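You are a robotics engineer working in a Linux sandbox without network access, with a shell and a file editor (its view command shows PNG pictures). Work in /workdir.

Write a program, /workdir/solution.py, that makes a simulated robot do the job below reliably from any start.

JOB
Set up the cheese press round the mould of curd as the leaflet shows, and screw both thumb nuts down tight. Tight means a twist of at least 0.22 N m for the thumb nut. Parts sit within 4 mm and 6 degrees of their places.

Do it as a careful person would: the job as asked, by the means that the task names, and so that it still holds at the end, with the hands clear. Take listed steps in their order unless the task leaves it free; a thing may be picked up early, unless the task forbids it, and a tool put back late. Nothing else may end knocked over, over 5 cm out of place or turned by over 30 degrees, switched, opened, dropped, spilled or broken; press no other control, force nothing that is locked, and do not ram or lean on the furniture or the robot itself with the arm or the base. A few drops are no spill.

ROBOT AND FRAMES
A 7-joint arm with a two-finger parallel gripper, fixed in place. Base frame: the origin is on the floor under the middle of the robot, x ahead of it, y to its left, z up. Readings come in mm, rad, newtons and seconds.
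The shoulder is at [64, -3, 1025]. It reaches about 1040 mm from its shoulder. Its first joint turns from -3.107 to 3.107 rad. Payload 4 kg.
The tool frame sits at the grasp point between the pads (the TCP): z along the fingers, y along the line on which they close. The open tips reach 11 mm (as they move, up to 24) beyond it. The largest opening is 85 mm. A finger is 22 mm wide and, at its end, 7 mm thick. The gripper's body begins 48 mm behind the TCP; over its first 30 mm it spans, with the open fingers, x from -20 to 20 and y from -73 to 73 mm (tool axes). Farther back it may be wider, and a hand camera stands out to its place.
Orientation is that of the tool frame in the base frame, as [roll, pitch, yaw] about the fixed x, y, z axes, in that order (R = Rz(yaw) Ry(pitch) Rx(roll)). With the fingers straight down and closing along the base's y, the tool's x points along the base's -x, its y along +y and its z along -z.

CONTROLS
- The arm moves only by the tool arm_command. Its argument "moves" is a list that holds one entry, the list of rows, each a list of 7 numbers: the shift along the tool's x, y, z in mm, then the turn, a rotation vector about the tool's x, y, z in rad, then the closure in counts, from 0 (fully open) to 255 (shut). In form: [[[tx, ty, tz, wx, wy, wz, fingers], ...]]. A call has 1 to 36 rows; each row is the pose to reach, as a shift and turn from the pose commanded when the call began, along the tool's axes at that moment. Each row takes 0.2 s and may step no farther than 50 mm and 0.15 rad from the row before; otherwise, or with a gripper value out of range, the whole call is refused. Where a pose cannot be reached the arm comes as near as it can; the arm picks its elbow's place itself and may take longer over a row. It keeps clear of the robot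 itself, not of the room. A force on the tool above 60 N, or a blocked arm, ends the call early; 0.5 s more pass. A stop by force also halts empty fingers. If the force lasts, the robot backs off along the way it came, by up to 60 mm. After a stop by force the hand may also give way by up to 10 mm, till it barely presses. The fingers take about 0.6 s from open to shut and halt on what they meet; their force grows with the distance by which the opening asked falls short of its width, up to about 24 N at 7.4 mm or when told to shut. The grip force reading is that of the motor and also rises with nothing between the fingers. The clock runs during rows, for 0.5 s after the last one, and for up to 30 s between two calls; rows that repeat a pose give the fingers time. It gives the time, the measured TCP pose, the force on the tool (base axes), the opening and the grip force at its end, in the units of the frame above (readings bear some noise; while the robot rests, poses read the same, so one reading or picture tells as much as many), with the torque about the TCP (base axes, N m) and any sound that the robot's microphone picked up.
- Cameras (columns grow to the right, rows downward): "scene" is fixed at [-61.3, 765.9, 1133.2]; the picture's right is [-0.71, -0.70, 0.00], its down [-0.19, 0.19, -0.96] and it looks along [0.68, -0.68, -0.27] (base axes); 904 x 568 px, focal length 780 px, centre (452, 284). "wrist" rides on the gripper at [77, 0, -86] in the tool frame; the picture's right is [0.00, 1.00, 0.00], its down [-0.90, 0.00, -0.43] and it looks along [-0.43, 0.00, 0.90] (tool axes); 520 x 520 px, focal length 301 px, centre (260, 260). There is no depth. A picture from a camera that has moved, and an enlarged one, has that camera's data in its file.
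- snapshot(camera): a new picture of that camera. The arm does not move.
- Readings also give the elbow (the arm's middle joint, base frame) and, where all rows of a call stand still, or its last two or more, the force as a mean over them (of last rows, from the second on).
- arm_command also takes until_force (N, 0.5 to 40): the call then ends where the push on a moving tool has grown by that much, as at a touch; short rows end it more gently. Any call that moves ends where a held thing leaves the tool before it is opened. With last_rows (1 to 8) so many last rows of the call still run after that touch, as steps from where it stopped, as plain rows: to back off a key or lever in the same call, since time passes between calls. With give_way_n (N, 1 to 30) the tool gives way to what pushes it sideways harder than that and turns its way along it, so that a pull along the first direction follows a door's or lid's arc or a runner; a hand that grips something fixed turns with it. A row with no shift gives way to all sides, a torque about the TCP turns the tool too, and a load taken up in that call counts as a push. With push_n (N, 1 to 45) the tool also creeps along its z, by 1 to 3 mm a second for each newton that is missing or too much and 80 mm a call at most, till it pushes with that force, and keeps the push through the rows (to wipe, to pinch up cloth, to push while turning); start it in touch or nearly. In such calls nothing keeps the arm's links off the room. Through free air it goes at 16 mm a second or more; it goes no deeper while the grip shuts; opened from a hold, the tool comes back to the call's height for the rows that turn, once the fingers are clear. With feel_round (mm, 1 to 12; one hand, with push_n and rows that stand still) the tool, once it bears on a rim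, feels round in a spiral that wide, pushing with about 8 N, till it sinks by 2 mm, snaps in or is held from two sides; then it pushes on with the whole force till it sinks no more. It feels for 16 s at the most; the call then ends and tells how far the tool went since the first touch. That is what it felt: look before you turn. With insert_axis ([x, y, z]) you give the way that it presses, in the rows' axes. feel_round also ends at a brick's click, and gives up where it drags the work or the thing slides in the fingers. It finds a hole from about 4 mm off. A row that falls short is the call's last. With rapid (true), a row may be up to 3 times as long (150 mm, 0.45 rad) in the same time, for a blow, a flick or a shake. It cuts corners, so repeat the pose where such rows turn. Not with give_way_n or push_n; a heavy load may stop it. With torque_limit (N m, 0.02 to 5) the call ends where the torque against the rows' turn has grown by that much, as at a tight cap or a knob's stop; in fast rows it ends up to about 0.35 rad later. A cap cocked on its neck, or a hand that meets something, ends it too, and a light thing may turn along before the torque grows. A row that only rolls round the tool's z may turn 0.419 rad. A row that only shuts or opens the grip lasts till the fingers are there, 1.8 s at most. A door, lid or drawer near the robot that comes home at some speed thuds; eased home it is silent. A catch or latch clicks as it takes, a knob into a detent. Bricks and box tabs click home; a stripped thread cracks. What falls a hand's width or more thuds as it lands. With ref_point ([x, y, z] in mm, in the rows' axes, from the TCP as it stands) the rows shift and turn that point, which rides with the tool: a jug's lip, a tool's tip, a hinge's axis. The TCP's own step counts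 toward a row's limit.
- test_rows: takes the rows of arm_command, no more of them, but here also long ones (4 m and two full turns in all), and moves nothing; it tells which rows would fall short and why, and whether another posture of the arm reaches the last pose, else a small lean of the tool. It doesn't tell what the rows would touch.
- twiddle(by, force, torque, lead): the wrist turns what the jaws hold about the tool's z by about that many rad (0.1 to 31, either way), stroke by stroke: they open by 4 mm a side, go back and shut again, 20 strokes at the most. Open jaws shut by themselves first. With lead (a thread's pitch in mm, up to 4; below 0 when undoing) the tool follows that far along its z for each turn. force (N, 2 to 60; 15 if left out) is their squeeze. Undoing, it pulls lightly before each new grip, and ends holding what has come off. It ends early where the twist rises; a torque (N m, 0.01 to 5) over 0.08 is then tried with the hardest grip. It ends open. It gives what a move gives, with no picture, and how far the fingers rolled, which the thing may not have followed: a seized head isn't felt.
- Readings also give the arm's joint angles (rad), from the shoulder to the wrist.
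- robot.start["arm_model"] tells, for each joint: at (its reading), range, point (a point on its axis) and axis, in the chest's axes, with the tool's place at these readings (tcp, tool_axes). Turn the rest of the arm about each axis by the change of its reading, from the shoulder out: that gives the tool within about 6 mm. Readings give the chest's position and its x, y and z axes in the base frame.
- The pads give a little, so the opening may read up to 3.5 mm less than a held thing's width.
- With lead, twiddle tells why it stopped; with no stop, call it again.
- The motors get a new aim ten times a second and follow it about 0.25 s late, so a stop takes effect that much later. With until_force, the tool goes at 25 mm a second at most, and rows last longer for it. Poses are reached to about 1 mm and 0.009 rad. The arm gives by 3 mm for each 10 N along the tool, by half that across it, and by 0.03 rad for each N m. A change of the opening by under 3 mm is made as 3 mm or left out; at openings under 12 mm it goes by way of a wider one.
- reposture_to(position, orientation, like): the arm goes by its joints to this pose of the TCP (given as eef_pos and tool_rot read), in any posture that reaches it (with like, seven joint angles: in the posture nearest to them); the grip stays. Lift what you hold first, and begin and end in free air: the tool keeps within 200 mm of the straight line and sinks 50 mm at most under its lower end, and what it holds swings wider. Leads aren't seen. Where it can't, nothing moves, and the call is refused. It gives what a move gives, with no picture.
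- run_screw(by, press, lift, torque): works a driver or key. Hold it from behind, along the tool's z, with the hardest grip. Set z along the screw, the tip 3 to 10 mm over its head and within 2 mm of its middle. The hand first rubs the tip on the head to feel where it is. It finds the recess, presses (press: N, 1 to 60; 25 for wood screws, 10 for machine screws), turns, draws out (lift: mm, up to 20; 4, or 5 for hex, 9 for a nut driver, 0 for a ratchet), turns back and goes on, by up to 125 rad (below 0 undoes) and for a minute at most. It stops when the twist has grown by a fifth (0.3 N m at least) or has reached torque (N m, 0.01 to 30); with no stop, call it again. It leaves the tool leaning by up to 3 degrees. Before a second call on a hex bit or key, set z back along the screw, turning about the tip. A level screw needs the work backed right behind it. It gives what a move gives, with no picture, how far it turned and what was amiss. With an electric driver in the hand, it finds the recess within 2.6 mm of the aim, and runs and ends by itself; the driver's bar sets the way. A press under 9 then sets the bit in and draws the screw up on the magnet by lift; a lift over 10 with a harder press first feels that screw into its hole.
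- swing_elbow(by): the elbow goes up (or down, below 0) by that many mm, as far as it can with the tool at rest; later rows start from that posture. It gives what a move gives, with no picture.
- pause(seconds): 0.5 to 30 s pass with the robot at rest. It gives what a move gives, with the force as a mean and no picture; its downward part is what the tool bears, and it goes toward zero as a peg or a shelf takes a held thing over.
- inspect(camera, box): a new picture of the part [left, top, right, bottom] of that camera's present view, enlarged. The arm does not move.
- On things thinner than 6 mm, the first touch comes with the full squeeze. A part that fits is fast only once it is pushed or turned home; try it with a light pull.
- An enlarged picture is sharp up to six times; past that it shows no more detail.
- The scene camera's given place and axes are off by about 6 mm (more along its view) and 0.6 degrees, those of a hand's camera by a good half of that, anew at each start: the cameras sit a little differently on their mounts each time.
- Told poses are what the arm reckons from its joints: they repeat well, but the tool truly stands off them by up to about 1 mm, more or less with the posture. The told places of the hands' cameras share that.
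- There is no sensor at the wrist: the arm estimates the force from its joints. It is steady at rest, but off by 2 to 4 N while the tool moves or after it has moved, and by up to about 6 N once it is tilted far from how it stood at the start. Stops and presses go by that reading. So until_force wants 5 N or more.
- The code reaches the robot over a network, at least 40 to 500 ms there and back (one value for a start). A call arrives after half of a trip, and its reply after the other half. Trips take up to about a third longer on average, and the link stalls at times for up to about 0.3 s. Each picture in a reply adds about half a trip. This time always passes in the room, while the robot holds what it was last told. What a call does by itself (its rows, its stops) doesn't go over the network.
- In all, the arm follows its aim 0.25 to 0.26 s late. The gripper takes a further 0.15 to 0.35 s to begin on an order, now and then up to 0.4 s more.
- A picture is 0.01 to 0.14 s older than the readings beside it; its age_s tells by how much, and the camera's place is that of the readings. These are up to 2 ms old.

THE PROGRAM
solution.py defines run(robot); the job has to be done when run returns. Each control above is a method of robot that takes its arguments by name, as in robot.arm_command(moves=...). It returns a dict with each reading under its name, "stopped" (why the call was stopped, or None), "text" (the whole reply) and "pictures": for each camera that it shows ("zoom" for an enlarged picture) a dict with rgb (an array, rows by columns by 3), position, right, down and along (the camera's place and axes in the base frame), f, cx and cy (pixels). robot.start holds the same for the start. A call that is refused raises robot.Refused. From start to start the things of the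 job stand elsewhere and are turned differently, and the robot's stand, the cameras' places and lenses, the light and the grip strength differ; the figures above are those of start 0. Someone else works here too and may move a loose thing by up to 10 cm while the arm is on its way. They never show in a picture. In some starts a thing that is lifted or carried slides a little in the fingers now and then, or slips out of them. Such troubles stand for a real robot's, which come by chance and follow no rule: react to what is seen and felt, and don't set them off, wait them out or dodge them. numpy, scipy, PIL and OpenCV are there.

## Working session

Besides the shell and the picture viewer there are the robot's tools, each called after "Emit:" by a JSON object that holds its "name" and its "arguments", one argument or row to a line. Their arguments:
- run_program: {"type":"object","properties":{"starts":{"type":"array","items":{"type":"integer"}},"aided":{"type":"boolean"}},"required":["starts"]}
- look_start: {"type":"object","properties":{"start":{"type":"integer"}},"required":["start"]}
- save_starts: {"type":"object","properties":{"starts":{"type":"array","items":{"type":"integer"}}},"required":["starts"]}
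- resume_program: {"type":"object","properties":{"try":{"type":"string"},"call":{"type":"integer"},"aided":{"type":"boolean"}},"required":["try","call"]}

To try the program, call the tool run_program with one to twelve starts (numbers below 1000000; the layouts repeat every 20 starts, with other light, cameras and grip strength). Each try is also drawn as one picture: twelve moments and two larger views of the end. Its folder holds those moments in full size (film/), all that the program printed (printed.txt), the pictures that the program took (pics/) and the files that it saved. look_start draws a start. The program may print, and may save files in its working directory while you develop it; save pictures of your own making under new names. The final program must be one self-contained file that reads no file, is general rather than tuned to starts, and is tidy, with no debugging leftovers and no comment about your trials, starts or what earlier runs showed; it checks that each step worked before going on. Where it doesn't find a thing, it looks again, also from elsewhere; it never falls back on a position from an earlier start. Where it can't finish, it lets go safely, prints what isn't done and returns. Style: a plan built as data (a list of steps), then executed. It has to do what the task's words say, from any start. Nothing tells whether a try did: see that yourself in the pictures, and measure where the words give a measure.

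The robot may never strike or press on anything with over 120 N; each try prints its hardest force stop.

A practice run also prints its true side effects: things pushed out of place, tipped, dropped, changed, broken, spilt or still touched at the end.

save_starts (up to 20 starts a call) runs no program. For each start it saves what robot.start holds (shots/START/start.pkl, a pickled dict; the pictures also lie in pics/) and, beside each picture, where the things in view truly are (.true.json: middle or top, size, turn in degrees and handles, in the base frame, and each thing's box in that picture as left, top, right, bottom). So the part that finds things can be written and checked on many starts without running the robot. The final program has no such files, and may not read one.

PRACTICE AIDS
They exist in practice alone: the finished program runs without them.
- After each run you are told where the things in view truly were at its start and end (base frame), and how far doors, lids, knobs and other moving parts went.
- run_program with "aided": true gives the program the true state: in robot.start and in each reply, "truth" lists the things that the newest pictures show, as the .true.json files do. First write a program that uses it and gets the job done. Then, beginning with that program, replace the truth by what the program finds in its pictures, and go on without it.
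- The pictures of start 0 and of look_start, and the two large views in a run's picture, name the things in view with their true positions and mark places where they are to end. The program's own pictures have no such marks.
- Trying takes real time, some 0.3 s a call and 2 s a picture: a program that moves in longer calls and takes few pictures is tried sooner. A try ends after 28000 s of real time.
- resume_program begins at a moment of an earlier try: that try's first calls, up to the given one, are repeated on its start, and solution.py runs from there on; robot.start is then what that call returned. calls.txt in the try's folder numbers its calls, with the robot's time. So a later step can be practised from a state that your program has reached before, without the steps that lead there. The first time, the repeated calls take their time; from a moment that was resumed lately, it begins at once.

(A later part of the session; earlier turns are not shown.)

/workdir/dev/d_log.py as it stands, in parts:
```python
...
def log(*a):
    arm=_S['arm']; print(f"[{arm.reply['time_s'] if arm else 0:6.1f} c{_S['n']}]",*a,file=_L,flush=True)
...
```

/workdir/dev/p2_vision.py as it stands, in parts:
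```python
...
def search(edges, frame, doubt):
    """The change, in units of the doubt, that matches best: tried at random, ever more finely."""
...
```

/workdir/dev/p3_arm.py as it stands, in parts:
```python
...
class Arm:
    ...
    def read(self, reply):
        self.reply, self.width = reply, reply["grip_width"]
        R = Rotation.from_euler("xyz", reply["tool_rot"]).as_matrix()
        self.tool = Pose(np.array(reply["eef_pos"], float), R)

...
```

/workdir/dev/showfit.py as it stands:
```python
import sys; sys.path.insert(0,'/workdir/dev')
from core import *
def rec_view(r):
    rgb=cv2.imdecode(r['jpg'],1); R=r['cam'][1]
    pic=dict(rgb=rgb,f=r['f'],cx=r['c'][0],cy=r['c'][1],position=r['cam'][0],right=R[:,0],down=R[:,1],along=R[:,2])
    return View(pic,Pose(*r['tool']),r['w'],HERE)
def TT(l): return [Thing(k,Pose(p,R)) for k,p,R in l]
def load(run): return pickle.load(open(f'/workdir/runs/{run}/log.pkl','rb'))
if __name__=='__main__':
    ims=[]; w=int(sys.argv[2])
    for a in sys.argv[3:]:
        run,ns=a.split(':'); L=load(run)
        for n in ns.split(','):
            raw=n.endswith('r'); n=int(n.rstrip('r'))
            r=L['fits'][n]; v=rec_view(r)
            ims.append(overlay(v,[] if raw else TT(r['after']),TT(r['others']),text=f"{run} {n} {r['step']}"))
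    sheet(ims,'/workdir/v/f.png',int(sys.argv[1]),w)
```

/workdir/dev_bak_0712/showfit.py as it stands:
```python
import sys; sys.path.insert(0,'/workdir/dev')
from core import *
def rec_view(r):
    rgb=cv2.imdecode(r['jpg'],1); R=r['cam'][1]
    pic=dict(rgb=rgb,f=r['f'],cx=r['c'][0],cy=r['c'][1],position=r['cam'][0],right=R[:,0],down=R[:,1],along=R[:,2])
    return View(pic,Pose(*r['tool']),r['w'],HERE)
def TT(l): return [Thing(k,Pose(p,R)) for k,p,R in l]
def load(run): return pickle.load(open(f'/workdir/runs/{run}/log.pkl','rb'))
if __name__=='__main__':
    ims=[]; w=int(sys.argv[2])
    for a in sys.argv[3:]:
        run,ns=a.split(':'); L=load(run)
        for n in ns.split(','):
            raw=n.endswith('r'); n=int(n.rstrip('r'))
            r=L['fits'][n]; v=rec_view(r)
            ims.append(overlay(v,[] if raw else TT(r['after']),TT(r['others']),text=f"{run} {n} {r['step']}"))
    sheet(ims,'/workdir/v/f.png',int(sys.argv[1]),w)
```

```bash
cd /workdir; ls runs/035_start66; for s in 66 67 72 74; do echo == $s; grep -E "TROUBLE|SOUND|stop stopped" runs/035_start$s/log.txt | cut -c1-200 | head -14; done; cat dev/d_log.py; cat dev/sm.py
```

```text
calls.txt
film
film.png
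joints.txt
log.pkl
log.txt
pics
printed.txt
solution.py
== 66
[ 119.0 c87]   stop stopped in row 15: the force on the tool changed by as much as was ask [652.0, 135.8, 803.0] F [-1.6, 0.5, 0.1] w 2.9
[ 161.1 c112]   stop stopped in row 14: the force on the tool changed by as much as was ask [668.8, 141.9, 847.8] F [-1.9, 0.2, -2.8] w 5.2
[ 235.9 c159]   stop stopped in row 11: the held thing left the tool; the commanded pose is [745.1, -139.8, 1046.9] F [-1.9, 0.6, -0.1] w 28.8
[ 235.9 c159]   SOUND heard: thud
[ 238.9 c159] TROUBLE insert the part slipped out of the fingers
[ 296.2 c205] TROUBLE put the block cannot be reached
[ 349.9 c249] TROUBLE put the block cannot be reached
[ 388.3 c283] TROUBLE put the block cannot be reached
[ 449.9 c327] TROUBLE put the block cannot be reached
[ 485.7 c361] TROUBLE put the block cannot be reached
[ 533.8 c404] TROUBLE put the block cannot be reached
== 67
[ 131.0 c86]   stop stopped in row 15: the force on the tool changed by as much as was ask [604.4, 289.4, 805.0] F [-2.5, -0.8, 1.7] w 2.9
[ 165.0 c106]   stop stopped in row 7: the held thing left the tool; the commanded pose is  [452.7, 475.0, 984.7] F [-0.6, 0.6, 0.9] w 0.0
[ 165.0 c106]   SOUND heard: thud
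[ 167.1 c106] TROUBLE insert the part slipped out of the fingers
[ 277.4 c171]   stop stopped in row 14: the force on the tool changed by as much as was ask [622.0, 272.7, 847.6] F [0.0, 0.8, -0.3] w 5.2
[ 309.3 c190]   stop stopped in row 7: the held thing left the tool; the commanded pose is  [738.0, -34.6, 930.5] F [-0.8, 0.8, 0.6] w 0.0
[ 309.3 c190]   SOUND heard: thud
[ 311.5 c190] TROUBLE insert the part slipped out of the fingers
[ 452.3 c286]   stop stopped in row 11: the held thing left the tool; the commanded pose is [526.8, -68.0, 1044.6] F [0.2, 1.3, 0.1] w 0.0
[ 452.3 c286]   SOUND heard: thud
[ 455.4 c286] TROUBLE insert the part slipped out of the fingers
[ 544.4 c348]   stop stopped in row 14: the held thing left the tool; the commanded pose is [495.2, -67.5, 818.6] F [-1.3, -1.2, 2.0] w 0.0
[ 547.9 c348] TROUBLE set_down the part slipped out of the fingers
[ 716.2 c455]   stop stopped in row 18: the force on the tool changed by as much as was ask [663.5, 282.2, 871.8] F [-0.8, 0.3, 1.6] w 40.0
== 72
[ 194.4 c112]   stop stopped in row 14: the force on the tool changed by as much as was ask [655.3, 111.5, 847.7] F [0.5, -1.0, -2.7] w 4.3
[ 275.1 c158]   stop stopped in row 6: the held thing left the tool; the commanded pose is  [462.2, -131.4, 931.0] F [0.1, 0.5, -0.3] w 18.4
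[ 275.1 c158]   SOUND heard: thud
[ 277.1 c158] TROUBLE insert the part slipped out of the fingers
[ 277.1 c159]   SOUND heard: thud
[ 434.8 c239] TROUBLE put the block was not found
[ 626.8 c342] TROUBLE put the block was not found
[ 756.0 c415] TROUBLE put the block was not found
[ 907.7 c500] TROUBLE put the block was not found
[1040.2 c573] TROUBLE put the block was not found
[1212.8 c665] TROUBLE put the block was not found
== 74
[ 147.8 c89]   stop stopped in row 15: the force on the tool changed by as much as was ask [670.5, 166.4, 803.0] F [1.8, 2.3, 2.2] w 2.7
[ 314.6 c189]   stop stopped in row 6: the held thing left the tool; the commanded pose is  [463.6, 357.6, 892.3] F [-1.2, 2.6, -0.7] w 0.0
[ 316.3 c189] TROUBLE insert the part slipped out of the fingers
[ 316.3 c190]   SOUND heard: thud
[ 369.5 c228] TROUBLE put the dark bar was not found
[ 536.9 c315] TROUBLE put the dark bar was not found
[ 608.9 c360] TROUBLE put the dark bar was not found
[ 793.1 c450] TROUBLE put the dark bar was not found
[ 863.8 c494] TROUBLE put the dark bar was not found
[1037.8 c582] TROUBLE put the dark bar was not found


# ======== development logging (not part of the final program)
import pickle,time,traceback,sys
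_L=open('log.txt','w'); _J=open('joints.txt','w'); _S=dict(arm=None,n=0,truth={},fits=[],step='')
np.set_printoptions(precision=1,suppress=True,linewidth=200,floatmode='fixed')
def log(*a):
    arm=_S['arm']; print(f"[{arm.reply['time_s'] if arm else 0:6.1f} c{_S['n']}]",*a,file=_L,flush=True)
class _Robot:
    def __init__(s,r): s._r=r; s.start=r.start; s.Refused=r.Refused
    def __getattr__(s,name):
        def call(**k):
            d=getattr(s._r,name)(**k); _S['n']+=1
            if name in('arm_command','twiddle','reposture_to'): print(_S['n'],name,_S['step'],d['eef_pos'],d['joint angles'],d['wrist_force'],d['grip_width'],file=_J,flush=True)
            if name=='reposture_to' or 'out of reach' in d['text']: log('  ',name,d['joint angles'],[l for l in d['text'].split('\n') if 'out of reach' in l])
            if d.get('truth'): _S['truth']=d['truth']; _S['all'].update({(x['name'],*np.round(np.array(x['centre'])/15)):x for x in d['truth']})
            if name=='twiddle': log('twiddle',k,d['fingers rolled'],d.get('strokes'),d['stopped'],d['eef_pos'],d['wrist_force'],d['joint angles'][6])
            elif d.get('stopped'): log('  stop',d['stopped'][:70],d['eef_pos'],'F',d['wrist_force'],'w',d['grip_width'])
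            for l in d['text'].split('\n'):
                if 'sound' in l or 'hear' in l: log('  SOUND',l[:100])
            return d
        return call
_TK={'base':'press base','post':'post','pan':'pan','mould':'mould','follower':'disc','block':'block','dark bar':'dark','pale bar':'pale','seat':'seat','spring':'coil','nut':'nut'}
def _true(t):
    c=[x for x in _S['truth'] if _TK.get(t.kind,'??') in x['name']]
    if not c: return ''
    x=min(c,key=lambda x:np.linalg.norm(x['centre']-t.middle)); d=t.middle-x['centre']
    return f"err{d if t.kind!='base' else d[:2]} tilt{x['tilt']}"
_fit=fit
def _who():
    k=2
    while sys._getframe(k).f_code.co_name in('fit','locate','_locate','<dictcomp>','<lambda>','<listcomp>'): k+=1
    return sys._getframe(k).f_code.co_name
def _vrec(v): return dict(cam=(v.camera.p,v.camera.R),tool=(v.tool.p,v.tool.R),w=_S['arm'].width,f=v.f,c=v.centre,jpg=cv2.imencode('.jpg',v.rgb,[1,96])[1])
_S.update(charts=[],exams=[])
_Map=Map.__init__
def _mi(s,views,white):
    _Map(s,views,white)
    if len(views)>1 and _S['fitter'].bench.clutter is not None:
        b=_S['fitter'].bench; _S['charts'].append(dict(views=[_vrec(v) for v in views],truth=dict(_S['all']),things=[(t.kind,t.pose.p,t.pose.R) for t in b.things],clutter=b.clutter,call=_S['n']))
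Map.__init__=_mi; _S['all']={}
_loc=Bench.locate
def _locate(s,views,part,reach,level=True):
    before=(part.kind,part.pose.p,part.pose.R); r=_loc(s,views,part,reach,level)
    if _who()=='examine':
        _S['exams'].append(dict(views=[_vrec(v) for v in views],before=before,after=[(part.kind,part.pose.p,part.pose.R)],others=[(t.kind,t.pose.p,t.pose.R) for t in s.things],truth=_S['truth']))
        log(f"  exam#{len(_S['exams'])-1}",part.kind,'tipped',part.pose.tipped,'level' if level else 'free',part.middle,f'{r.edges:.2f}/{r.colour:.2f}/{r.seen:.2f}',f'hollow {hollow(views,part):.2f}' if part.kind in TIPPED else '',_true(part))
    return r
Bench.locate=_locate
def fit(views,group,others,doubt,frame=None,**k):
    axes=frame.R if frame else np.eye(3)
    b=[t.pose for t in group]; rec=None
    if len(views)==1:
        v=views[0]; rec=dict(call=_S['n'],step=_S['step'],who=_who(),cam=(v.camera.p,v.camera.R),tool=(v.tool.p,v.tool.R),w=_S['arm'].width,f=v.f,c=v.centre,
            jpg=cv2.imencode('.jpg',v.rgb,[1,96])[1],group=[(t.kind,t.pose.p,t.pose.R) for t in group],others=[(t.kind,t.pose.p,t.pose.R) for t in others if t not in group],doubt=doubt,frame=frame and (frame.p,frame.R),truth=_S['truth'])
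    _fit(views,group,others,doubt,frame,**k)
    if rec:
        if group[0].kind=='lobed nut': return
        rec['after']=[(t.kind,t.pose.p,t.pose.R) for t in group]; _S['fits'].append(rec); t=group[0]
        r=[rate(views,g,others,_S['fitter'].bench.white) for g in group[:2]]
        log(f"  fit#{len(_S['fits'])-1}",rec['who'],t.kind,'moved',(t.middle-b[0].out(Z*t.shape.height/2))@axes,'deg',np.degrees(Rotation.from_matrix(t.pose.R@b[0].R.T).as_rotvec()@axes),*[f'{x.edges:.2f}/{x.colour:.2f}/{x.seen:.2f}' for x in r],_true(t))
def _wrap(cls,name,before=None,after=None):
    f=getattr(cls,name)
    def g(s,*a,**k):
        if before: before(s,*a,**k)
        try: r=f(s,*a,**k)
        except Trouble as e:
            if not hasattr(e,'told'): e.told=1; log('TROUBLE',name,e)
            raise
        if after: after(s,r,*a,**k)
        return r
    setattr(cls,name,g)
def _step(s,step): _S['step']=step.name; log('==',step.name); _dump()
def _dump():
    b=_S['fitter'].bench; a=_S['arm']
    pickle.dump(dict(fits=_S['fits'],charts=_S['charts'],exams=_S['exams'],white=b.white,clutter=b.clutter,seat=(a.camera_seat.p,a.camera_seat.R),things=[(t.kind,t.pose.p,t.pose.R) for t in b.things]),open('log.pkl','wb'))
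_wrap(Fitter,'__init__',after=lambda s,r,*a:_S.update(arm=s.arm,fitter=s))
_wrap(Fitter,'put',_step); _wrap(Fitter,'tighten',_step)
_wrap(Fitter,'pick',lambda s,part,grip,spin:log('  grip lean',round(float(np.arcsin((part.pose.spun(spin)@grip).R[2,0])),2),'roll',round(roll_of(part.pose.spun(spin)@grip),1),'tipped',part.pose.tipped,'at',part.pose.p[:2]))
_wrap(Fitter,'set_down',lambda s,pose,back=0:log('  set down at',pose.p)); _wrap(Fitter,'lower',after=lambda s,r,*a:r or log('  BLOCKED'))
_wrap(Fitter,'insert',after=lambda s,r,step,spin:log('  IN dz',round((s.arm.tool@s.bench.hold).p[2]-r.p[2],1),'aim',round((s.arm.aim@s.bench.hold).p[2]-r.p[2],1),'xy',((s.arm.tool@s.bench.hold).p-r.p)[:2],'F',s.arm.reply['wrist_force'],'w',s.arm.width))
_wrap(Bench,'fit_lobes',after=lambda s,r,view,nut:log('  lobes moved',(r.p-nut.pose.p)@view.tool.R))
_wrap(Fitter,'recover',after=lambda s,r,step:step.name in s.bench.press and log('FOUND IN PLACE',step.name))
_wrap(Fitter,'nut_heights',after=lambda s,r,*a:log('  heights',{k:round(float(v),1) for k,v in r.items()}))
_wrap(Bench,'survey',after=lambda s,r:log('survey',len(s.loose),'clutter',len(s.clutter),'missing',[k for k,n in KIT.items() if sum(t.kind==k for t in s.things)!=n]))
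_run=run
def run(robot):
    t0=time.time()
    try: _run(_Robot(robot))
    except BaseException: log(traceback.format_exc()[-500:]); print(traceback.format_exc()[-60:])
    _dump(); log('real',round(time.time()-t0))
#!/usr/bin/env python3
"""compact summary of runs: sm.py 015 [starts]"""
import sys,glob,re
run=sys.argv[1]
dirs=sorted(glob.glob(f'/workdir/runs/{run}_start*'),key=lambda d:int(d.split('start')[1]))
if len(sys.argv)>2: dirs=[d for d in dirs if d.split('start')[1] in sys.argv[2:]]
for d in dirs:
    try: L=open(d+'/log.txt').read().split('\n')
    except FileNotFoundError: print(d,'no log'); continue
    out=[];step='';tw=[];rep=0;blocked={}
    for l in L:
        m=re.match(r'\[ *([\d.]+) c(\d+)\] *(.*)',l)
        if not m:
            if l.strip(): out.append('    '+l[:160])
            continue
        t,c,s=m.groups()
        if s.startswith('=='): step=s[3:]
        elif s.startswith('BLOCKED'): blocked[step]=blocked.get(step,0)+1
        elif s.startswith('reposture_to') and s.endswith('[]'): rep+=1
        elif s.startswith('twiddle'):
            x=re.search(r'\} ([-\d.]+) \S+ (.*?) \[',s); tw.append(f"{float(x[1]):.1f}"+('T' if 'rose to' in x[2] else '' if x[2]=='None' else '?'))
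        elif s.startswith('stop') and 'as much as' in s: pass
        elif s.startswith('fit#'):
            x=re.search(r'(fit#\d+) (\w+) (.*) moved \[(.*?)\] deg \[(.*?)\] ([\d.]+)/([\d.]+)',s)
            mv=[abs(float(v)) for v in x[4].split()]; dg=[abs(float(v)) for v in x[5].split()]
            if x[2]=='measure_hold' and (max(mv)>3.5 or max(dg)>3.5) or x[2]=='confirm' and (max(mv)>2.5 or float(x[6])<.5) or x[2]=='check_place' and (float(x[6])<.5 or max(mv)>6 or max(dg)>4.5) or x[2]=='follow_press' and max(mv)>2.5:
                out.append(f'  c{c} {step}: {s[:120]}')
        elif s.startswith(('IN dz','grip lean','heights','survey 13 ','lobes')): pass
        elif s.startswith('real'): out.append(f'  end {t}s c{c} {s}')
        else: out.append(f'  c{c} {step}: {s[:150]}')
    print(d.split('/')[-1],'blocked',blocked,'repost',rep,'tw',' '.join(tw)); print('\n'.join(out))
```

View /workdir/runs/035_start66/film.png

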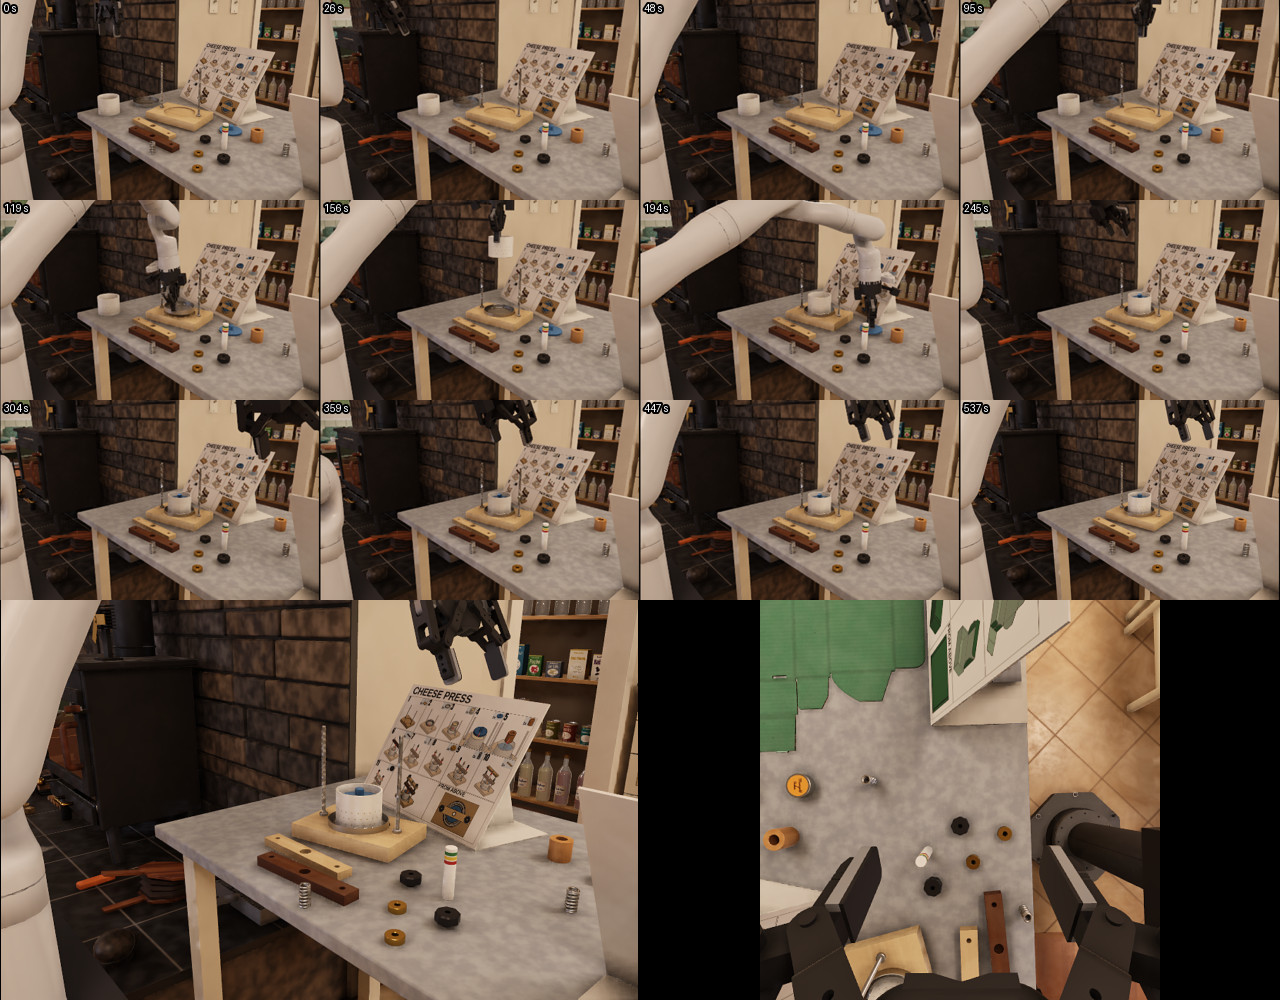

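```bash
cd /workdir; grep -E "block" runs/035_start66/log.txt | cut -c1-170 | head -12; cat dev/t15.py; python3 - <<'E'
import pickle,numpy as np,glob
for s in (66,):
    L=pickle.load(open(f'/workdir/runs/035_start{s}/log.pkl','rb'))
    for k,p,R in L['things']: print(k,np.round(p),np.round(R[:,2],2))
E
grep -n "" runs/035_start66/calls.txt | sed -n 150,162p | cut -c1-200; sed -n 1,400p runs/035_start66/joints.txt | awk '$1>=150 && $1<=162' | cut -c1-200
```

```text
[ 219.7 c146] == block
[ 227.0 c151]   fit#21 confirm block moved [-0.2  0.4  0.0] deg [0.0 0.0 0.0] 0.83/0.27/0.48 
[ 232.6 c155]   fit#22 confirm block moved [-0.2  0.1  0.0] deg [0.0 0.0 0.0] 0.88/0.33/0.45 
[ 246.8 c166]   fit#24 check_place block moved [ -2.6  -0.9 -10.5] deg [ 0.7 -4.5  0.0] 0.31/0.00/0.35 
[ 296.2 c205]   exam#0 block tipped 0 level [ 912.6 -145.6  760.0] 0.88/0.39/0.96  
[ 296.2 c205] == block
[ 296.2 c205] TROUBLE put the block cannot be reached
[ 349.9 c249] == block
[ 349.9 c249] TROUBLE put the block cannot be reached
[ 388.3 c283] == block
[ 388.3 c283] TROUBLE put the block cannot be reached
[ 449.9 c327] == block
from showfit import *
class FakeArm:
    pass
def bench_of(run,upto):
    L=load(run); f=Fitter.__new__(Fitter); f.arm=FakeArm(); b=f.bench=Bench(f.arm); T=TT(L['things']); b.clutter=L['clutter']; b.white=L['white']
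    names=['base','rod 1','rod 2']+[s.name for s in PLAN[:upto]]
    b.press=dict(zip(names,T)); b.loose=T[len(names):]; return f,b,L
if __name__=='__main__':
  for run,n in(('012_start3',9),('012_start6',8)):
    f,b,L=bench_of(run,n); step=PLAN[n]; goal=f.goal_of(step); print(step.name,goal.p,[(t.kind,t.pose.p[:2]) for t in b.loose])
    for part in [t for t in b.loose if t.kind=='spring']:
      ob=b.obstacles(without=part)
      for lean in LEANS:
        g=grip_pose('spring',lean); print('  ',lean,f.best_spin('spring',part.pose,g,HOVER,ob),f.best_spin('spring',goal,g,69,ob),b.gaps(spun(goal,0)@g,32,ob).round())
  f,b,L=bench_of('012_start14',1); step=PLAN[1]; goal=f.goal_of(step); r=L['fits'][-1]; part=TT(r['after'])[0]
  g,s0,s1=f.plan_grip(part,goal,12); tool=(spun(goal,s1)@g).shifted(40*Z); print(tool.p,goal.p,heading_of(tool))
  load_=[Thing('mould',g.inverse())]; ob=b.obstacles()
  for z in range(890,1150,20):
    t=within_reach(Pose(at_height(tool.p,z),tool.R)); print(z,t.p,b.gaps(t,5,ob,load_).round())
base [706. 162. 740.] [0. 0. 1.]
rod [726.  79. 778.] [0. 0. 1.]
rod [687. 244. 778.] [0. 0. 1.]
pan [706. 162. 766.] [0. 0. 1.]
mould [706. 162. 770.] [0. 0. 1.]
follower [706. 162. 819.] [0. 0. 1.]
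dark bar [506.  81. 740.] [0. 0. 1.]
pale bar [562. 150. 740.] [0. 0. 1.]
nut [ 571. -157.  740.] [0. 0. 1.]
nut [628. -41. 740.] [0. 0. 1.]
seat [ 485. -138.  740.] [0. 0. 1.]
seat [549. -85. 740.] [0. 0. 1.]
post [ 638. -109.  740.] [0. 0. 1.]
spring [ 744. -251.  740.] [0. 0. 1.]
spring [453.  14. 740.] [0. 0. 1.]
block [ 913. -145.  740.] [0. 0. 1.]
150:150 227.0 s arm_command
151:151 227.0 s snapshot
152:152 227.9 s arm_command
153:153 231.8 s arm_command
154:154 232.6 s arm_command
155:155 232.7 s inspect
156:156 234.4 s arm_command
157:157 235.2 s arm_command
158:158 235.9 s arm_command
159:159 238.9 s arm_command
160:160 240.3 s arm_command
161:161 241.1 s arm_command
162:162 242.2 s arm_command
150 arm_command block [763.4, -142.7, 871.2] [-0.126, 1.037, 0.349, 0.763, -0.415, 1.234, 0.661] [-1.7, 0.9, -1.5] 52.4
152 arm_command block [763.4, -142.7, 871.3] [-0.126, 1.037, 0.349, 0.763, -0.415, 1.234, 0.661] [-1.8, 1.0, -1.4] 52.4
153 arm_command block [762.7, -142.6, 786.1] [-0.126, 1.119, 0.316, 0.862, -0.429, 1.056, 0.7] [-0.5, 1.4, -0.3] 52.4
154 arm_command block [762.9, -142.6, 786.6] [-0.126, 1.117, 0.316, 0.862, -0.428, 1.056, 0.7] [-0.6, 1.4, -0.3] 52.4
156 arm_command block [763.0, -142.5, 786.1] [-0.126, 1.119, 0.316, 0.862, -0.428, 1.054, 0.7] [0.1, 1.2, -0.4] 40.0
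157 arm_command block [763.0, -142.5, 786.1] [-0.126, 1.119, 0.316, 0.862, -0.428, 1.054, 0.7] [0.2, 1.1, -0.6] 40.0
158 arm_command block [762.6, -142.4, 794.6] [-0.126, 1.107, 0.318, 0.859, -0.424, 1.068, 0.695] [-0.1, 1.0, -1.1] 40.0
159 arm_command block [745.1, -139.8, 1046.9] [-0.192, 0.967, 0.318, 0.325, -0.367, 1.705, 0.539] [-1.9, 0.6, -0.1] 28.8
160 arm_command block [745.1, -139.7, 1046.9] [-0.192, 0.967, 0.318, 0.325, -0.367, 1.705, 0.539] [-1.9, 0.5, -0.1] 52.0
161 arm_command block [742.1, -139.1, 1058.1] [-0.197, 0.967, 0.316, 0.288, -0.367, 1.74, 0.529] [-2.0, -0.1, -0.9] 52.0
162 arm_command block [724.3, -136.1, 1089.6] [-0.197, 0.915, 0.312, 0.293, -0.36, 1.787, 0.527] [-1.4, 0.8, -1.1] 52.0
```

```bash
cd /workdir; for d in runs/0*_start*; do grep -H "left the tool" $d/log.txt 2>/dev/null | sed -E 's/.*(0[0-9][0-9]_start[0-9]+).*\[ *([0-9.]+) c([0-9]+)\].*row ([0-9]+).*pose is *(\[[^]]*\]).*w (.*)/\1 t=\2 c=\3 row=\4 \5 w=\6/' ; done | cut -c1-140
```

```text
012_start1 t=88.9 c=54 row=8 [700.9, 475.0, 862.3] w=0.0
012_start1 t=157.4 c=87 row=8 [629.8, 537.2, 861.1] w=0.0
022_start24 t=442.6 c=221 row=7 [602.8, -2.8, 922.8] w=0.0
022_start24 t=602.8 c=299 row=6 [517.3, 110.5, 917.1] w=0.0
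022_start25 t=316.2 c=177 row=4 [557.2, -89.0, 1044.5] w=28.1
runs/022_start25/log.txt:[ 317.4 c177] TROUBLE insert the arm stopped: stopped in row 4: the held thing left the tool; the commanded pose is
022_start27 t=540.0 c=306 row=10 [508.1, 185.8, 990.9] w=0.0
022_start32 t=373.3 c=222 row=4 [639.0, -156.2, 1020.2] w=0.0
022_start33 t=117.3 c=64 row=6 [546.5, 505.4, 909.7] w=0.0
022_start33 t=810.5 c=428 row=11 [491.2, -42.4, 1017.0] w=23.9
runs/022_start33/log.txt:[ 813.1 c428] TROUBLE insert the arm stopped: stopped in row 11: the held thing left the tool; the commanded pose i
022_start36 t=226.4 c=129 row=8 [761.0, -117.4, 973.8] w=0.0
024_start5 t=451.8 c=225 row=4 [541.4, -158.3, 817.7] w=28.0
025_start40 t=310.7 c=151 row=11 [437.0, 154.8, 1018.3] w=23.8
025_start42 t=641.6 c=340 row=1 [444.2, -165.7, 773.8] w=0.0
runs/025_start42/log.txt:[ 644.0 c340] TROUBLE pick the arm stopped: stopped in row 1: the held thing left the tool; the commanded pose is n
025_start44 t=455.3 c=265 row=8 [704.8, 77.6, 1033.2] w=0.0
025_start46 t=342.4 c=198 row=1 [545.2, -74.1, 776.4] w=0.0
025_start46 t=407.1 c=239 row=7 [560.2, -77.6, 934.7] w=0.0
025_start46 t=487.4 c=286 row=1 [558.1, -73.1, 777.4] w=0.0
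025_start46 t=806.9 c=483 row=9 [555.6, 27.5, 1020.9] w=0.0
025_start47 t=418.3 c=235 row=8 [639.5, 356.1, 1062.6] w=0.0
025_start50 t=312.7 c=178 row=10 [595.6, -16.4, 1066.8] w=0.0
025_start50 t=525.1 c=308 row=4 [424.2, -95.9, 864.8] w=0.0
031_start57 t=177.3 c=106 row=11 [516.1, 379.5, 1067.6] w=0.0
031_start58 t=267.9 c=160 row=6 [697.2, -7.2, 917.5] w=0.0
031_start59 t=118.8 c=80 row=10 [630.6, 319.4, 1009.6] w=0.0
031_start59 t=508.7 c=327 row=5 [760.3, -188.6, 879.5] w=0.0
031_start63 t=1097.7 c=626 row=18 [701.0, -148.2, 1031.5] w=7.2
031_start63 t=1730.7 c=992 row=8 [689.5, -92.3, 948.8] w=0.0
035_start66 t=235.9 c=159 row=11 [745.1, -139.8, 1046.9] w=28.8
035_start67 t=165.0 c=106 row=7 [452.7, 475.0, 984.7] w=0.0
035_start67 t=309.3 c=190 row=7 [738.0, -34.6, 930.5] w=0.0
035_start67 t=452.3 c=286 row=11 [526.8, -68.0, 1044.6] w=0.0
035_start67 t=544.4 c=348 row=14 [495.2, -67.5, 818.6] w=0.0
035_start67 t=840.6 c=531 row=7 [775.1, 157.8, 915.1] w=0.0
035_start67 t=971.4 c=617 row=5 [643.7, -146.3, 876.0] w=0.0
035_start71 t=748.7 c=418 row=8 [493.2, 155.3, 943.7] w=7.9
035_start72 t=275.1 c=158 row=6 [462.2, -131.4, 931.0] w=18.4
035_start74 t=314.6 c=189 row=6 [463.6, 357.6, 892.3] w=0.0
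035_start75 t=128.3 c=80 row=4 [584.5, 480.6, 874.1] w=0.0
035_start75 t=474.4 c=270 row=4 [399.9, 305.9, 862.5] w=0.0
```

```bash
cd /workdir; awk '/== nut 1/{f=1} f' runs/035_start67/log.txt | cut -c1-190 | head -48; cat dev/showfit.py
```

```text
[1240.6 c781] == nut 1
[1240.6 c781]   grip lean 0.0 roll -0.7 tipped 0 at [581.6 107.0]
[1248.3 c786]   fit#106 confirm nut moved [ 0.2 -1.1  0.0] deg [0.0 0.0 0.0] 0.80/0.55/0.58 
[1254.6 c790]   fit#107 confirm nut moved [-0.2  0.0  0.0] deg [0.0 0.0 0.0] 0.68/0.63/0.55 
[1264.9 c797]   fit#108 measure_hold nut moved [-0.4 -0.4 -0.4] deg [-0.1 -0.1  0.0] 0.64/0.64/0.53 
[1264.9 c797]   lobes moved [0.2 0.1 0.2]
[1264.9 c797]   fit#109 measure_goal base moved [-0.4 -0.4  0.0] deg [0.0 0.0 0.0] 0.00/0.00/0.00 0.56/0.58/0.05 
[1264.9 c797]   fit#110 measure_goal rod moved [-0.0 -0.0  0.0] deg [0.0 0.0 0.0] 0.56/0.57/0.05 
[1267.6 c799]   stop stopped in row 13: the force on the tool changed by as much as was ask [660.4, 196.3, 985.5] F [-0.2, 0.4, 2.6] w 36.0
[1271.2 c799]   IN dz -0.3 aim -0.3 xy [-0.1 -0.1] F [-0.2, 0.4, 2.6] w 36.0
[1278.1 c805]   fit#111 follow_press base moved [0.2 0.1 0.0] deg [ 0.0  0.0 -0.0] 0.72/0.44/0.14 0.63/0.35/0.17 
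[1278.1 c805]   fit#112 check_place nut moved [-0.6 -0.3  0.5] deg [ 0.3  0.8 -0.0] 0.73/0.69/0.57 
[1278.1 c805] == nut 2
[1278.1 c805]   grip lean 0.25 roll 1.5 tipped 0 at [448.7  26.8]
[1288.6 c811]   fit#113 confirm nut moved [-0.6 -0.3  0.0] deg [0.0 0.0 0.0] 0.77/0.57/0.58 
[1294.8 c815]   fit#114 confirm nut moved [-0.0  0.3  0.0] deg [0.0 0.0 0.0] 0.63/0.64/0.56 
[1306.8 c822]   fit#115 measure_hold nut moved [-1.3  0.3 -1.8] deg [-0.1  2.7  0.0] 0.66/0.57/0.55 
[1306.8 c822]   lobes moved [ 0.3 -0.0  0.6]
[1306.8 c822]   fit#116 measure_goal base moved [-0.9  0.5  0.0] deg [0.0 0.0 0.0] 0.59/0.18/0.02 0.00/0.00/0.00 
[1306.8 c822]   fit#117 measure_goal rod moved [-0.4  0.7  0.0] deg [0.0 0.0 0.0] 0.39/0.28/0.06 
[1309.4 c824]   stop stopped in row 13: the force on the tool changed by as much as was ask [663.4, 364.5, 990.7] F [0.0, 0.5, 1.2] w 35.2
[1313.3 c824]   IN dz 1.7 aim 1.6 xy [ 0.2 -0.1] F [0.0, 0.5, 1.2] w 35.2
[1319.9 c830]   fit#118 follow_press base moved [ 1.1 -0.0 -0.0] deg [0.0 0.0 0.1] 0.72/0.43/0.14 0.63/0.34/0.17 
[1319.9 c830]   fit#119 check_place nut moved [-0.5 -0.0 -2.1] deg [-2.5  1.7 -0.0] 0.26/0.43/0.55 
[1319.9 c830] TROUBLE put the nut 2 did not stay in its place
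[1326.1 c835]   fit#120 follow_press base moved [-0.3 -0.5  0.0] deg [0.0 0.0 0.1] 0.74/0.43/0.14 0.59/0.36/0.17 
[1326.1 c835]   fit#121 check_place nut moved [-0.7  1.3 -2.0] deg [-1.2  1.6 -0.0] 0.29/0.44/0.55 
[1332.8 c838]    reposture_to [-1.016, 0.218, -0.154, 1.566, -0.337, 1.089, 0.984] []
[1347.2 c848]    reposture_to [0.726, 0.028, 0.063, 1.78, 0.309, 1.0, -0.785] []
[1411.9 c875]   exam#7 nut tipped 1 level [378.6 501.5 779.7] 0.22/0.32/0.65  
[1411.9 c875]   exam#8 nut tipped 1 level [378.7 500.3 779.7] 0.27/0.26/0.87  
[1411.9 c875]   exam#9 nut tipped 1 free [378.6 501.5 779.8] 0.18/0.32/0.65  
[1411.9 c875]   exam#10 nut tipped 1 free [379.0 504.4 781.2] 0.29/0.30/0.87  
[1418.9 c882]   exam#11 nut tipped 1 level [380.3 499.2 789.0] 0.21/0.37/0.71  
[1418.9 c882]   exam#12 nut tipped 1 level [380.3 501.5 789.0] 0.24/0.27/0.86  
[1418.9 c882]   exam#13 nut tipped 1 free [381.2 497.4 792.6] 0.28/0.33/0.68  
[1418.9 c882]   exam#14 nut tipped 1 free [379.6 505.3 785.4] 0.28/0.30/0.87  
[1425.8 c889]   exam#15 nut tipped 1 level [376.2 511.9 767.9] 0.19/0.36/0.65  
[1425.8 c889]   exam#16 nut tipped 1 level [376.4 517.2 767.9] 0.25/0.32/0.87  
[1425.8 c889]   exam#17 nut tipped 1 free [375.7 511.6 767.6] 0.28/0.36/0.69  
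[1425.8 c889]   exam#18 nut tipped 1 free [377.3 512.9 773.1] 0.30/0.29/0.87  
[1425.8 c889] survey 0 clutter 1419 missing ['nut']
[1425.8 c889] == nut 2
[1425.8 c889] TROUBLE put the nut 2 was not found
[1436.6 c894]   fit#122 follow_press base moved [ 0.6 -0.6 -0.0] deg [ 0.0  0.0 -0.3] 0.72/0.47/0.14 0.53/0.36/0.17 
[1436.6 c894]   fit#123 check_place nut moved [-0.4  1.4 -2.3] deg [-1.2  1.7 -0.0] 0.28/0.44/0.55 
[1442.6 c897]    reposture_to [-1.267, 0.321, -0.157, 1.431, -0.372, 1.218, 1.22] []
[1463.3 c910]    reposture_to [0.897, 0.066, -0.105, 1.742, 0.408, 1.121, -1.14] []
import sys; sys.path.insert(0,'/workdir/dev')
from core import *
def rec_view(r):
    rgb=cv2.imdecode(r['jpg'],1); R=r['cam'][1]
    pic=dict(rgb=rgb,f=r['f'],cx=r['c'][0],cy=r['c'][1],position=r['cam'][0],right=R[:,0],down=R[:,1],along=R[:,2])
    return View(pic,Pose(*r['tool']),r['w'],HERE)
def TT(l): return [Thing(k,Pose(p,R)) for k,p,R in l]
def load(run): return pickle.load(open(f'/workdir/runs/{run}/log.pkl','rb'))
if __name__=='__main__':
    ims=[]; w=int(sys.argv[2])
    for a in sys.argv[3:]:
        run,ns=a.split(':'); L=load(run)
        for n in ns.split(','):
            raw=n.endswith('r'); n=int(n.rstrip('r'))
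            r=L['fits'][n]; v=rec_view(r)
            ims.append(overlay(v,[] if raw else TT(r['after']),TT(r['others']),text=f"{run} {n} {r['step']}"))
    sheet(ims,'/workdir/v/f.png',int(sys.argv[1]),w)
```

View /workdir/runs/035_start67/film.png

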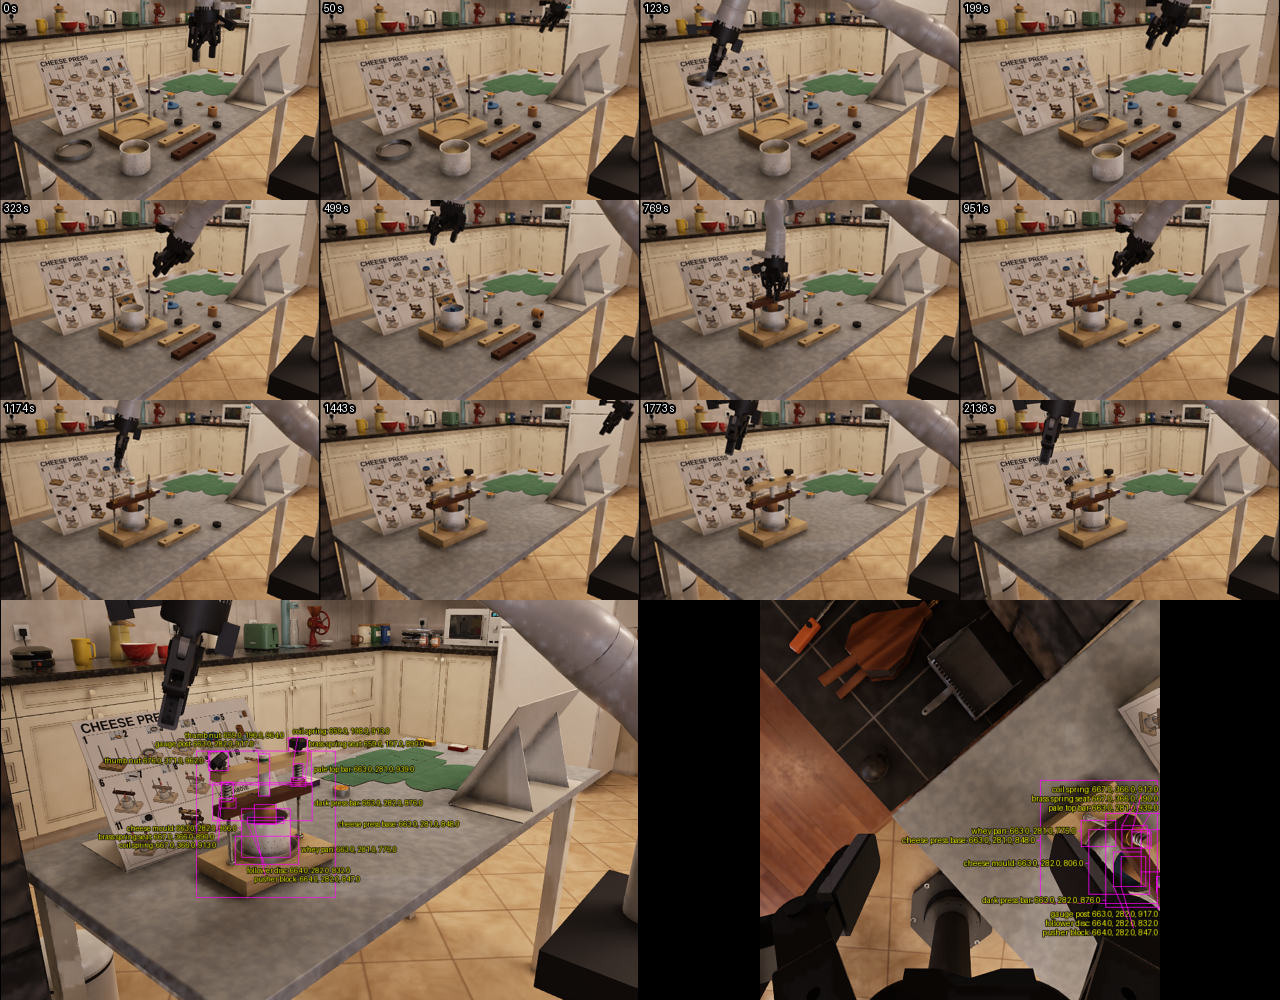

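```bash
cd /workdir; python3 dev/showfit.py 3 420 035_start67:115,117,117r,119r,108,110; cat dev/t51.py | head -30; python3 - <<'E'
import glob,re
rows=[]
for d in sorted(glob.glob('/workdir/runs/03[3-9]_start*')):
    try: L=open(d+'/log.txt').read().split('\n')
    except: continue
    step=''
    for i,l in enumerate(L):
        if '==' in l: step=l.split('== ')[1]
        if step.startswith('nut') and 'grip lean' in l: lean=l.split('lean ')[1].split()[0]
        if step.startswith('nut') and 'measure_goal rod' in l: rod=re.search(r'moved (\[.*?\]) deg \[.*?\] (\S+)',l).groups()
        if step.startswith('nut') and ('IN dz' in l or 'BLOCKED' in l): print(d[-11:],step,lean,rod,l[16:60])
E
```

```text
from t30 import *
import re,glob,os
import collections
for d in sorted(glob.glob('/workdir/runs/031_start*')):
    run=os.path.basename(d); L=load(run); lines=open(d+'/log.txt').read().split('\n')
    J={}
    for l in open(d+'/joints.txt'):
        m=re.match(r'(\d+) \w+ .*?\[(.*?)\] \[.*?\] \[(.*?)\] ([\d.]+)',l); J[int(m[1])]=(np.array(eval(m[2])),np.array(eval(m[3])))
    rows=[]
    for i,l in enumerate(lines):
        m=re.search(r'c(\d+)\]   fit#(\d+) measure_hold nut',l)
        if not m or 'lobes' not in lines[i+1]: continue
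        c,n=int(m[1]),int(m[2]); r=L['fits'][n]; t=TT(r['after'])[0]; tool=Pose(*r['tool'])
        mv=np.array([float(x) for x in re.search(r'moved \[(.*)\]',lines[i+1])[1].split()]); p=t.pose.p+tool.R@mv
        if c+2 not in J or n+2>=len(L['fits']) or L['fits'][n+2]['group'][0][0]!='rod': continue
        rod=TT(L['fits'][n+2]['after'])[0]; q=p+J[c+2][0]-tool.p; pre=p+J[c+1][0]-tool.p
        rows.append((q[2]-954,np.hypot(*(pre-rod.pose.p)[:2]),J[c+2][1][2],np.arcsin(tool.R[2,0]),t.pose.p[2]+J[c+2][0][2]-tool.p[2]-954))
    if not rows: continue
    a=np.array(rows); h=collections.Counter(np.round(a[:,0]*2)/2)
    print(run[4:],'lean %.2f'%a[0,3],'first',a[:2,0].round(1),' '.join(f'{k:.1f}:{v}' for k,v in sorted(h.items())))
035_start64 nut 1 0.1 ('[ 0.2 -0.0  0.0]', '0.55/0.43/0.06') IN dz 0.7 aim 0.7 xy [-0.1 -0.3] F [0.5, -0.
035_start64 nut 2 0.18 ('[-0.4 -0.3  0.0]', '0.46/0.34/0.08') BLOCKED
035_start64 nut 2 0.18 ('[-0.4 -0.3  0.0]', '0.46/0.34/0.08') IN dz 1.7 aim 2.0 xy [0.4 0.2] F [1.8, -1.3,
035_start65 nut 1 0.0 ('[-0.1 -0.0  0.0]', '0.45/0.34/0.07') IN dz 1.5 aim 1.4 xy [ 0.6 -0.1] F [1.8, -0.
035_start65 nut 2 0.18 ('[0.3 0.4 0.0]', '0.47/0.30/0.07') IN dz 1.6 aim 1.6 xy [0.1 0.1] F [1.8, 1.5, 
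035_start67 nut 1 0.0 ('[-0.0 -0.0  0.0]', '0.56/0.57/0.05') IN dz -0.3 aim -0.3 xy [-0.1 -0.1] F [-0.2, 
035_start67 nut 2 0.25 ('[-0.4  0.7  0.0]', '0.39/0.28/0.06') IN dz 1.7 aim 1.6 xy [ 0.2 -0.1] F [0.0, 0.5
035_start68 nut 1 0.0 ('[0.5 0.1 0.0]', '0.52/0.44/0.05') IN dz 1.1 aim 1.1 xy [ 0.2 -0.1] F [0.7, 0.8
035_start68 nut 2 0.1 ('[ 0.3 -0.0  0.0]', '0.46/0.29/0.07') IN dz 0.6 aim 0.7 xy [ 0.2 -0.2] F [1.0, 0.2
035_start69 nut 1 0.0 ('[-1.9 -0.5  0.0]', '0.43/0.41/0.07') IN dz 0.2 aim -4.0 xy [-0.2 -0.4] F [-1.3, 2
035_start69 nut 2 0.42 ('[-0.2 -0.1  0.0]', '0.47/0.43/0.07') IN dz 0.1 aim 0.1 xy [-0.4 -0.2] F [-1.6, 0.
035_start70 nut 1 0.0 ('[-0.5 -0.4  0.0]', '0.52/0.34/0.07') IN dz 0.6 aim 0.7 xy [ 0.3 -0.2] F [2.5, -0.
035_start70 nut 2 0.0 ('[-0.3  0.0  0.0]', '0.42/0.33/0.07') IN dz 0.3 aim 0.3 xy [ 0.3 -0.0] F [2.6, -1.
035_start71 nut 1 0.0 ('[-0.4 -0.0  0.0]', '0.44/0.43/0.06') IN dz -0.5 aim -0.5 xy [-0.6 -0.3] F [1.1, 0
035_start71 nut 2 0.1 ('[-0.6  0.0  0.0]', '0.45/0.43/0.07') IN dz 0.6 aim -4.0 xy [ 0.0 -0.0] F [0.9, 0.
035_start73 nut 1 -0.1 ('[ 0.4 -0.0  0.0]', '0.47/0.50/0.06') IN dz -0.6 aim -3.5 xy [-0.5 -0.3] F [-0.1, 
035_start73 nut 2 0.0 ('[0.1 0.1 0.0]', '0.45/0.39/0.07') IN dz 0.4 aim 0.5 xy [0.1 0.0] F [0.7, -0.7,
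035_start75 nut 1 0.0 ('[-0.6 -0.3  0.0]', '0.49/0.44/0.08') IN dz 0.7 aim 0.7 xy [-0.1  0.3] F [0.7, -1.
035_start75 nut 2 0.25 ('[-0.8 -1.0  0.0]', '0.49/0.33/0.11') IN dz 1.6 aim 1.6 xy [0.0 0.2] F [0.5, 0.1, 
```

View /workdir/v/f.png

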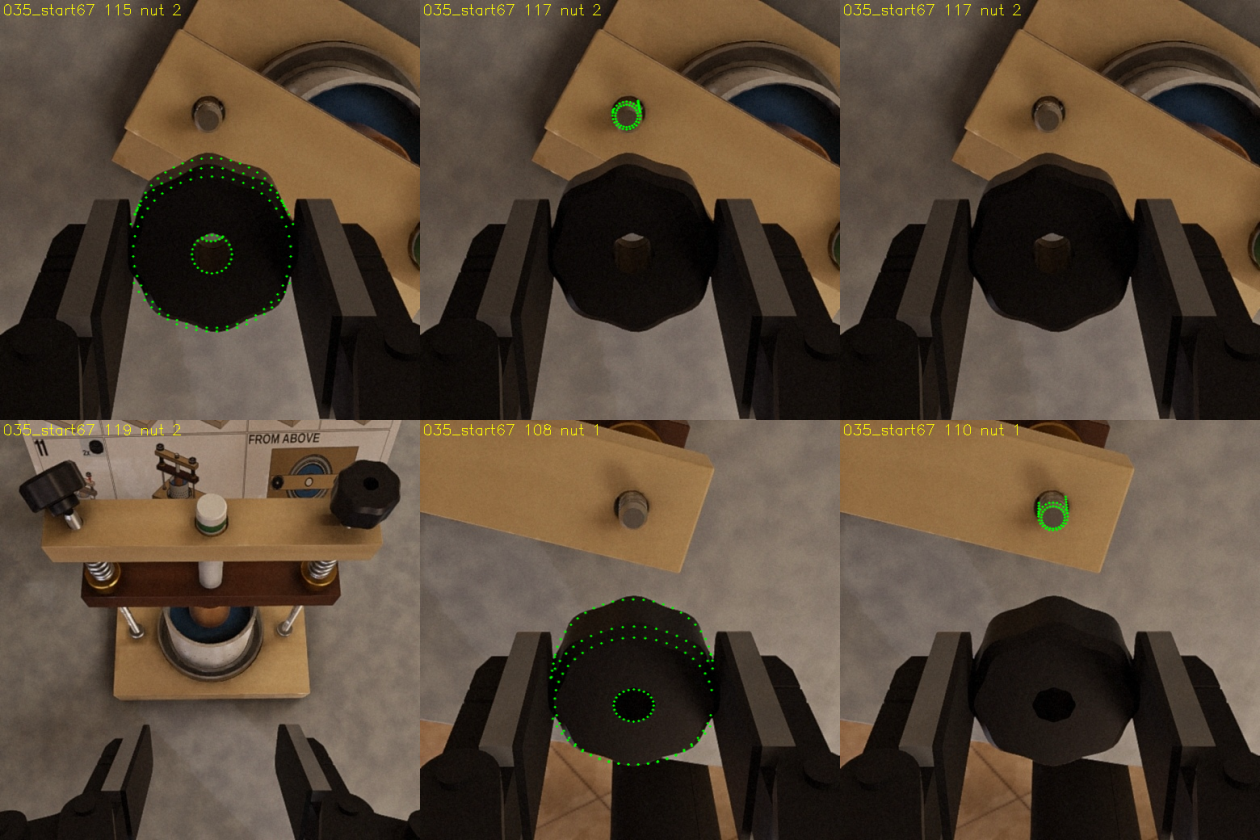

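```bash
cd /workdir; cat dev/d_resume.py; cat dev/build.sh; awk '$1>=820 && $1<=828' runs/035_start67/joints.txt | cut -c1-150; cat dev/edit.py
```

```text
_fp=Bench.find_press
def _find_press(s,views):
    _fp(s,views); f=_S['fitter']
    for step in PLAN[:NDONE]: s.press[step.name]=Thing(step.kind,f.goal_of(step,f.guides_of(step)))
Bench.find_press=_find_press
_run0=_run
def _run(robot):
    robot.start['pictures']=robot.snapshot(camera='wrist')['pictures']
    del PLAN[NDONE+NMORE:]
    _run0(robot)
#!/bin/bash
# usage: build.sh [extra dev modules...]
cd /workdir/dev; cat p[0-9]_*.py "$@" > ../solution.py; python3 -m py_compile ../solution.py && wc -l ../solution.py
820 arm_command nut 2 [646.8, 354.6, 1026.4] [0.398, 0.81, -0.435, 0.785, 0.368, 1.346, -0.239] [-0.5, 0.4, 1.0] 35.2
821 arm_command nut 2 [646.5, 354.7, 1025.7] [0.398, 0.81, -0.435, 0.785, 0.368, 1.347, -0.239] [-0.8, 0.6, 0.4] 35.2
823 arm_command nut 2 [663.4, 364.6, 1000.4] [0.401, 0.857, -0.454, 0.789, 0.419, 1.283, -0.26] [0.0, 0.6, 0.7] 35.2
824 arm_command nut 2 [663.4, 364.5, 990.7] [0.396, 0.855, -0.45, 0.826, 0.419, 1.246, -0.267] [0.0, 0.5, 1.2] 35.2
825 arm_command nut 2 [663.4, 364.5, 990.7] [0.396, 0.855, -0.45, 0.826, 0.419, 1.246, -0.267] [0.0, 0.5, 0.6] 48.4
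826 arm_command nut 2 [663.0, 365.0, 1025.8] [0.414, 0.848, -0.449, 0.719, 0.408, 1.349, -0.241] [-0.8, -1.4, 1.3] 48.4
827 arm_command nut 2 [512.6, 289.9, 1026.4] [0.817, 0.307, -0.035, 1.77, 0.756, 0.782, -1.381] [0.5, -1.2, 1.5] 48.4
828 arm_command nut 2 [512.5, 290.2, 1013.2] [0.824, 0.323, -0.026, 1.794, 0.78, 0.752, -1.417] [-0.6, -0.4, 1.5] 48.4
def edit(f,*pairs):
    s=open(f).read()
    for a,b in pairs:
        assert a in s,a
        s=s.replace(a,b)
    open(f,'w').write(s)
def between(f,a,b,new):
    s=open(f).read(); i=s.index(a); j=s.index(b,i) if b else len(s); open(f,'w').write(s[:i]+new+s[j:])
```

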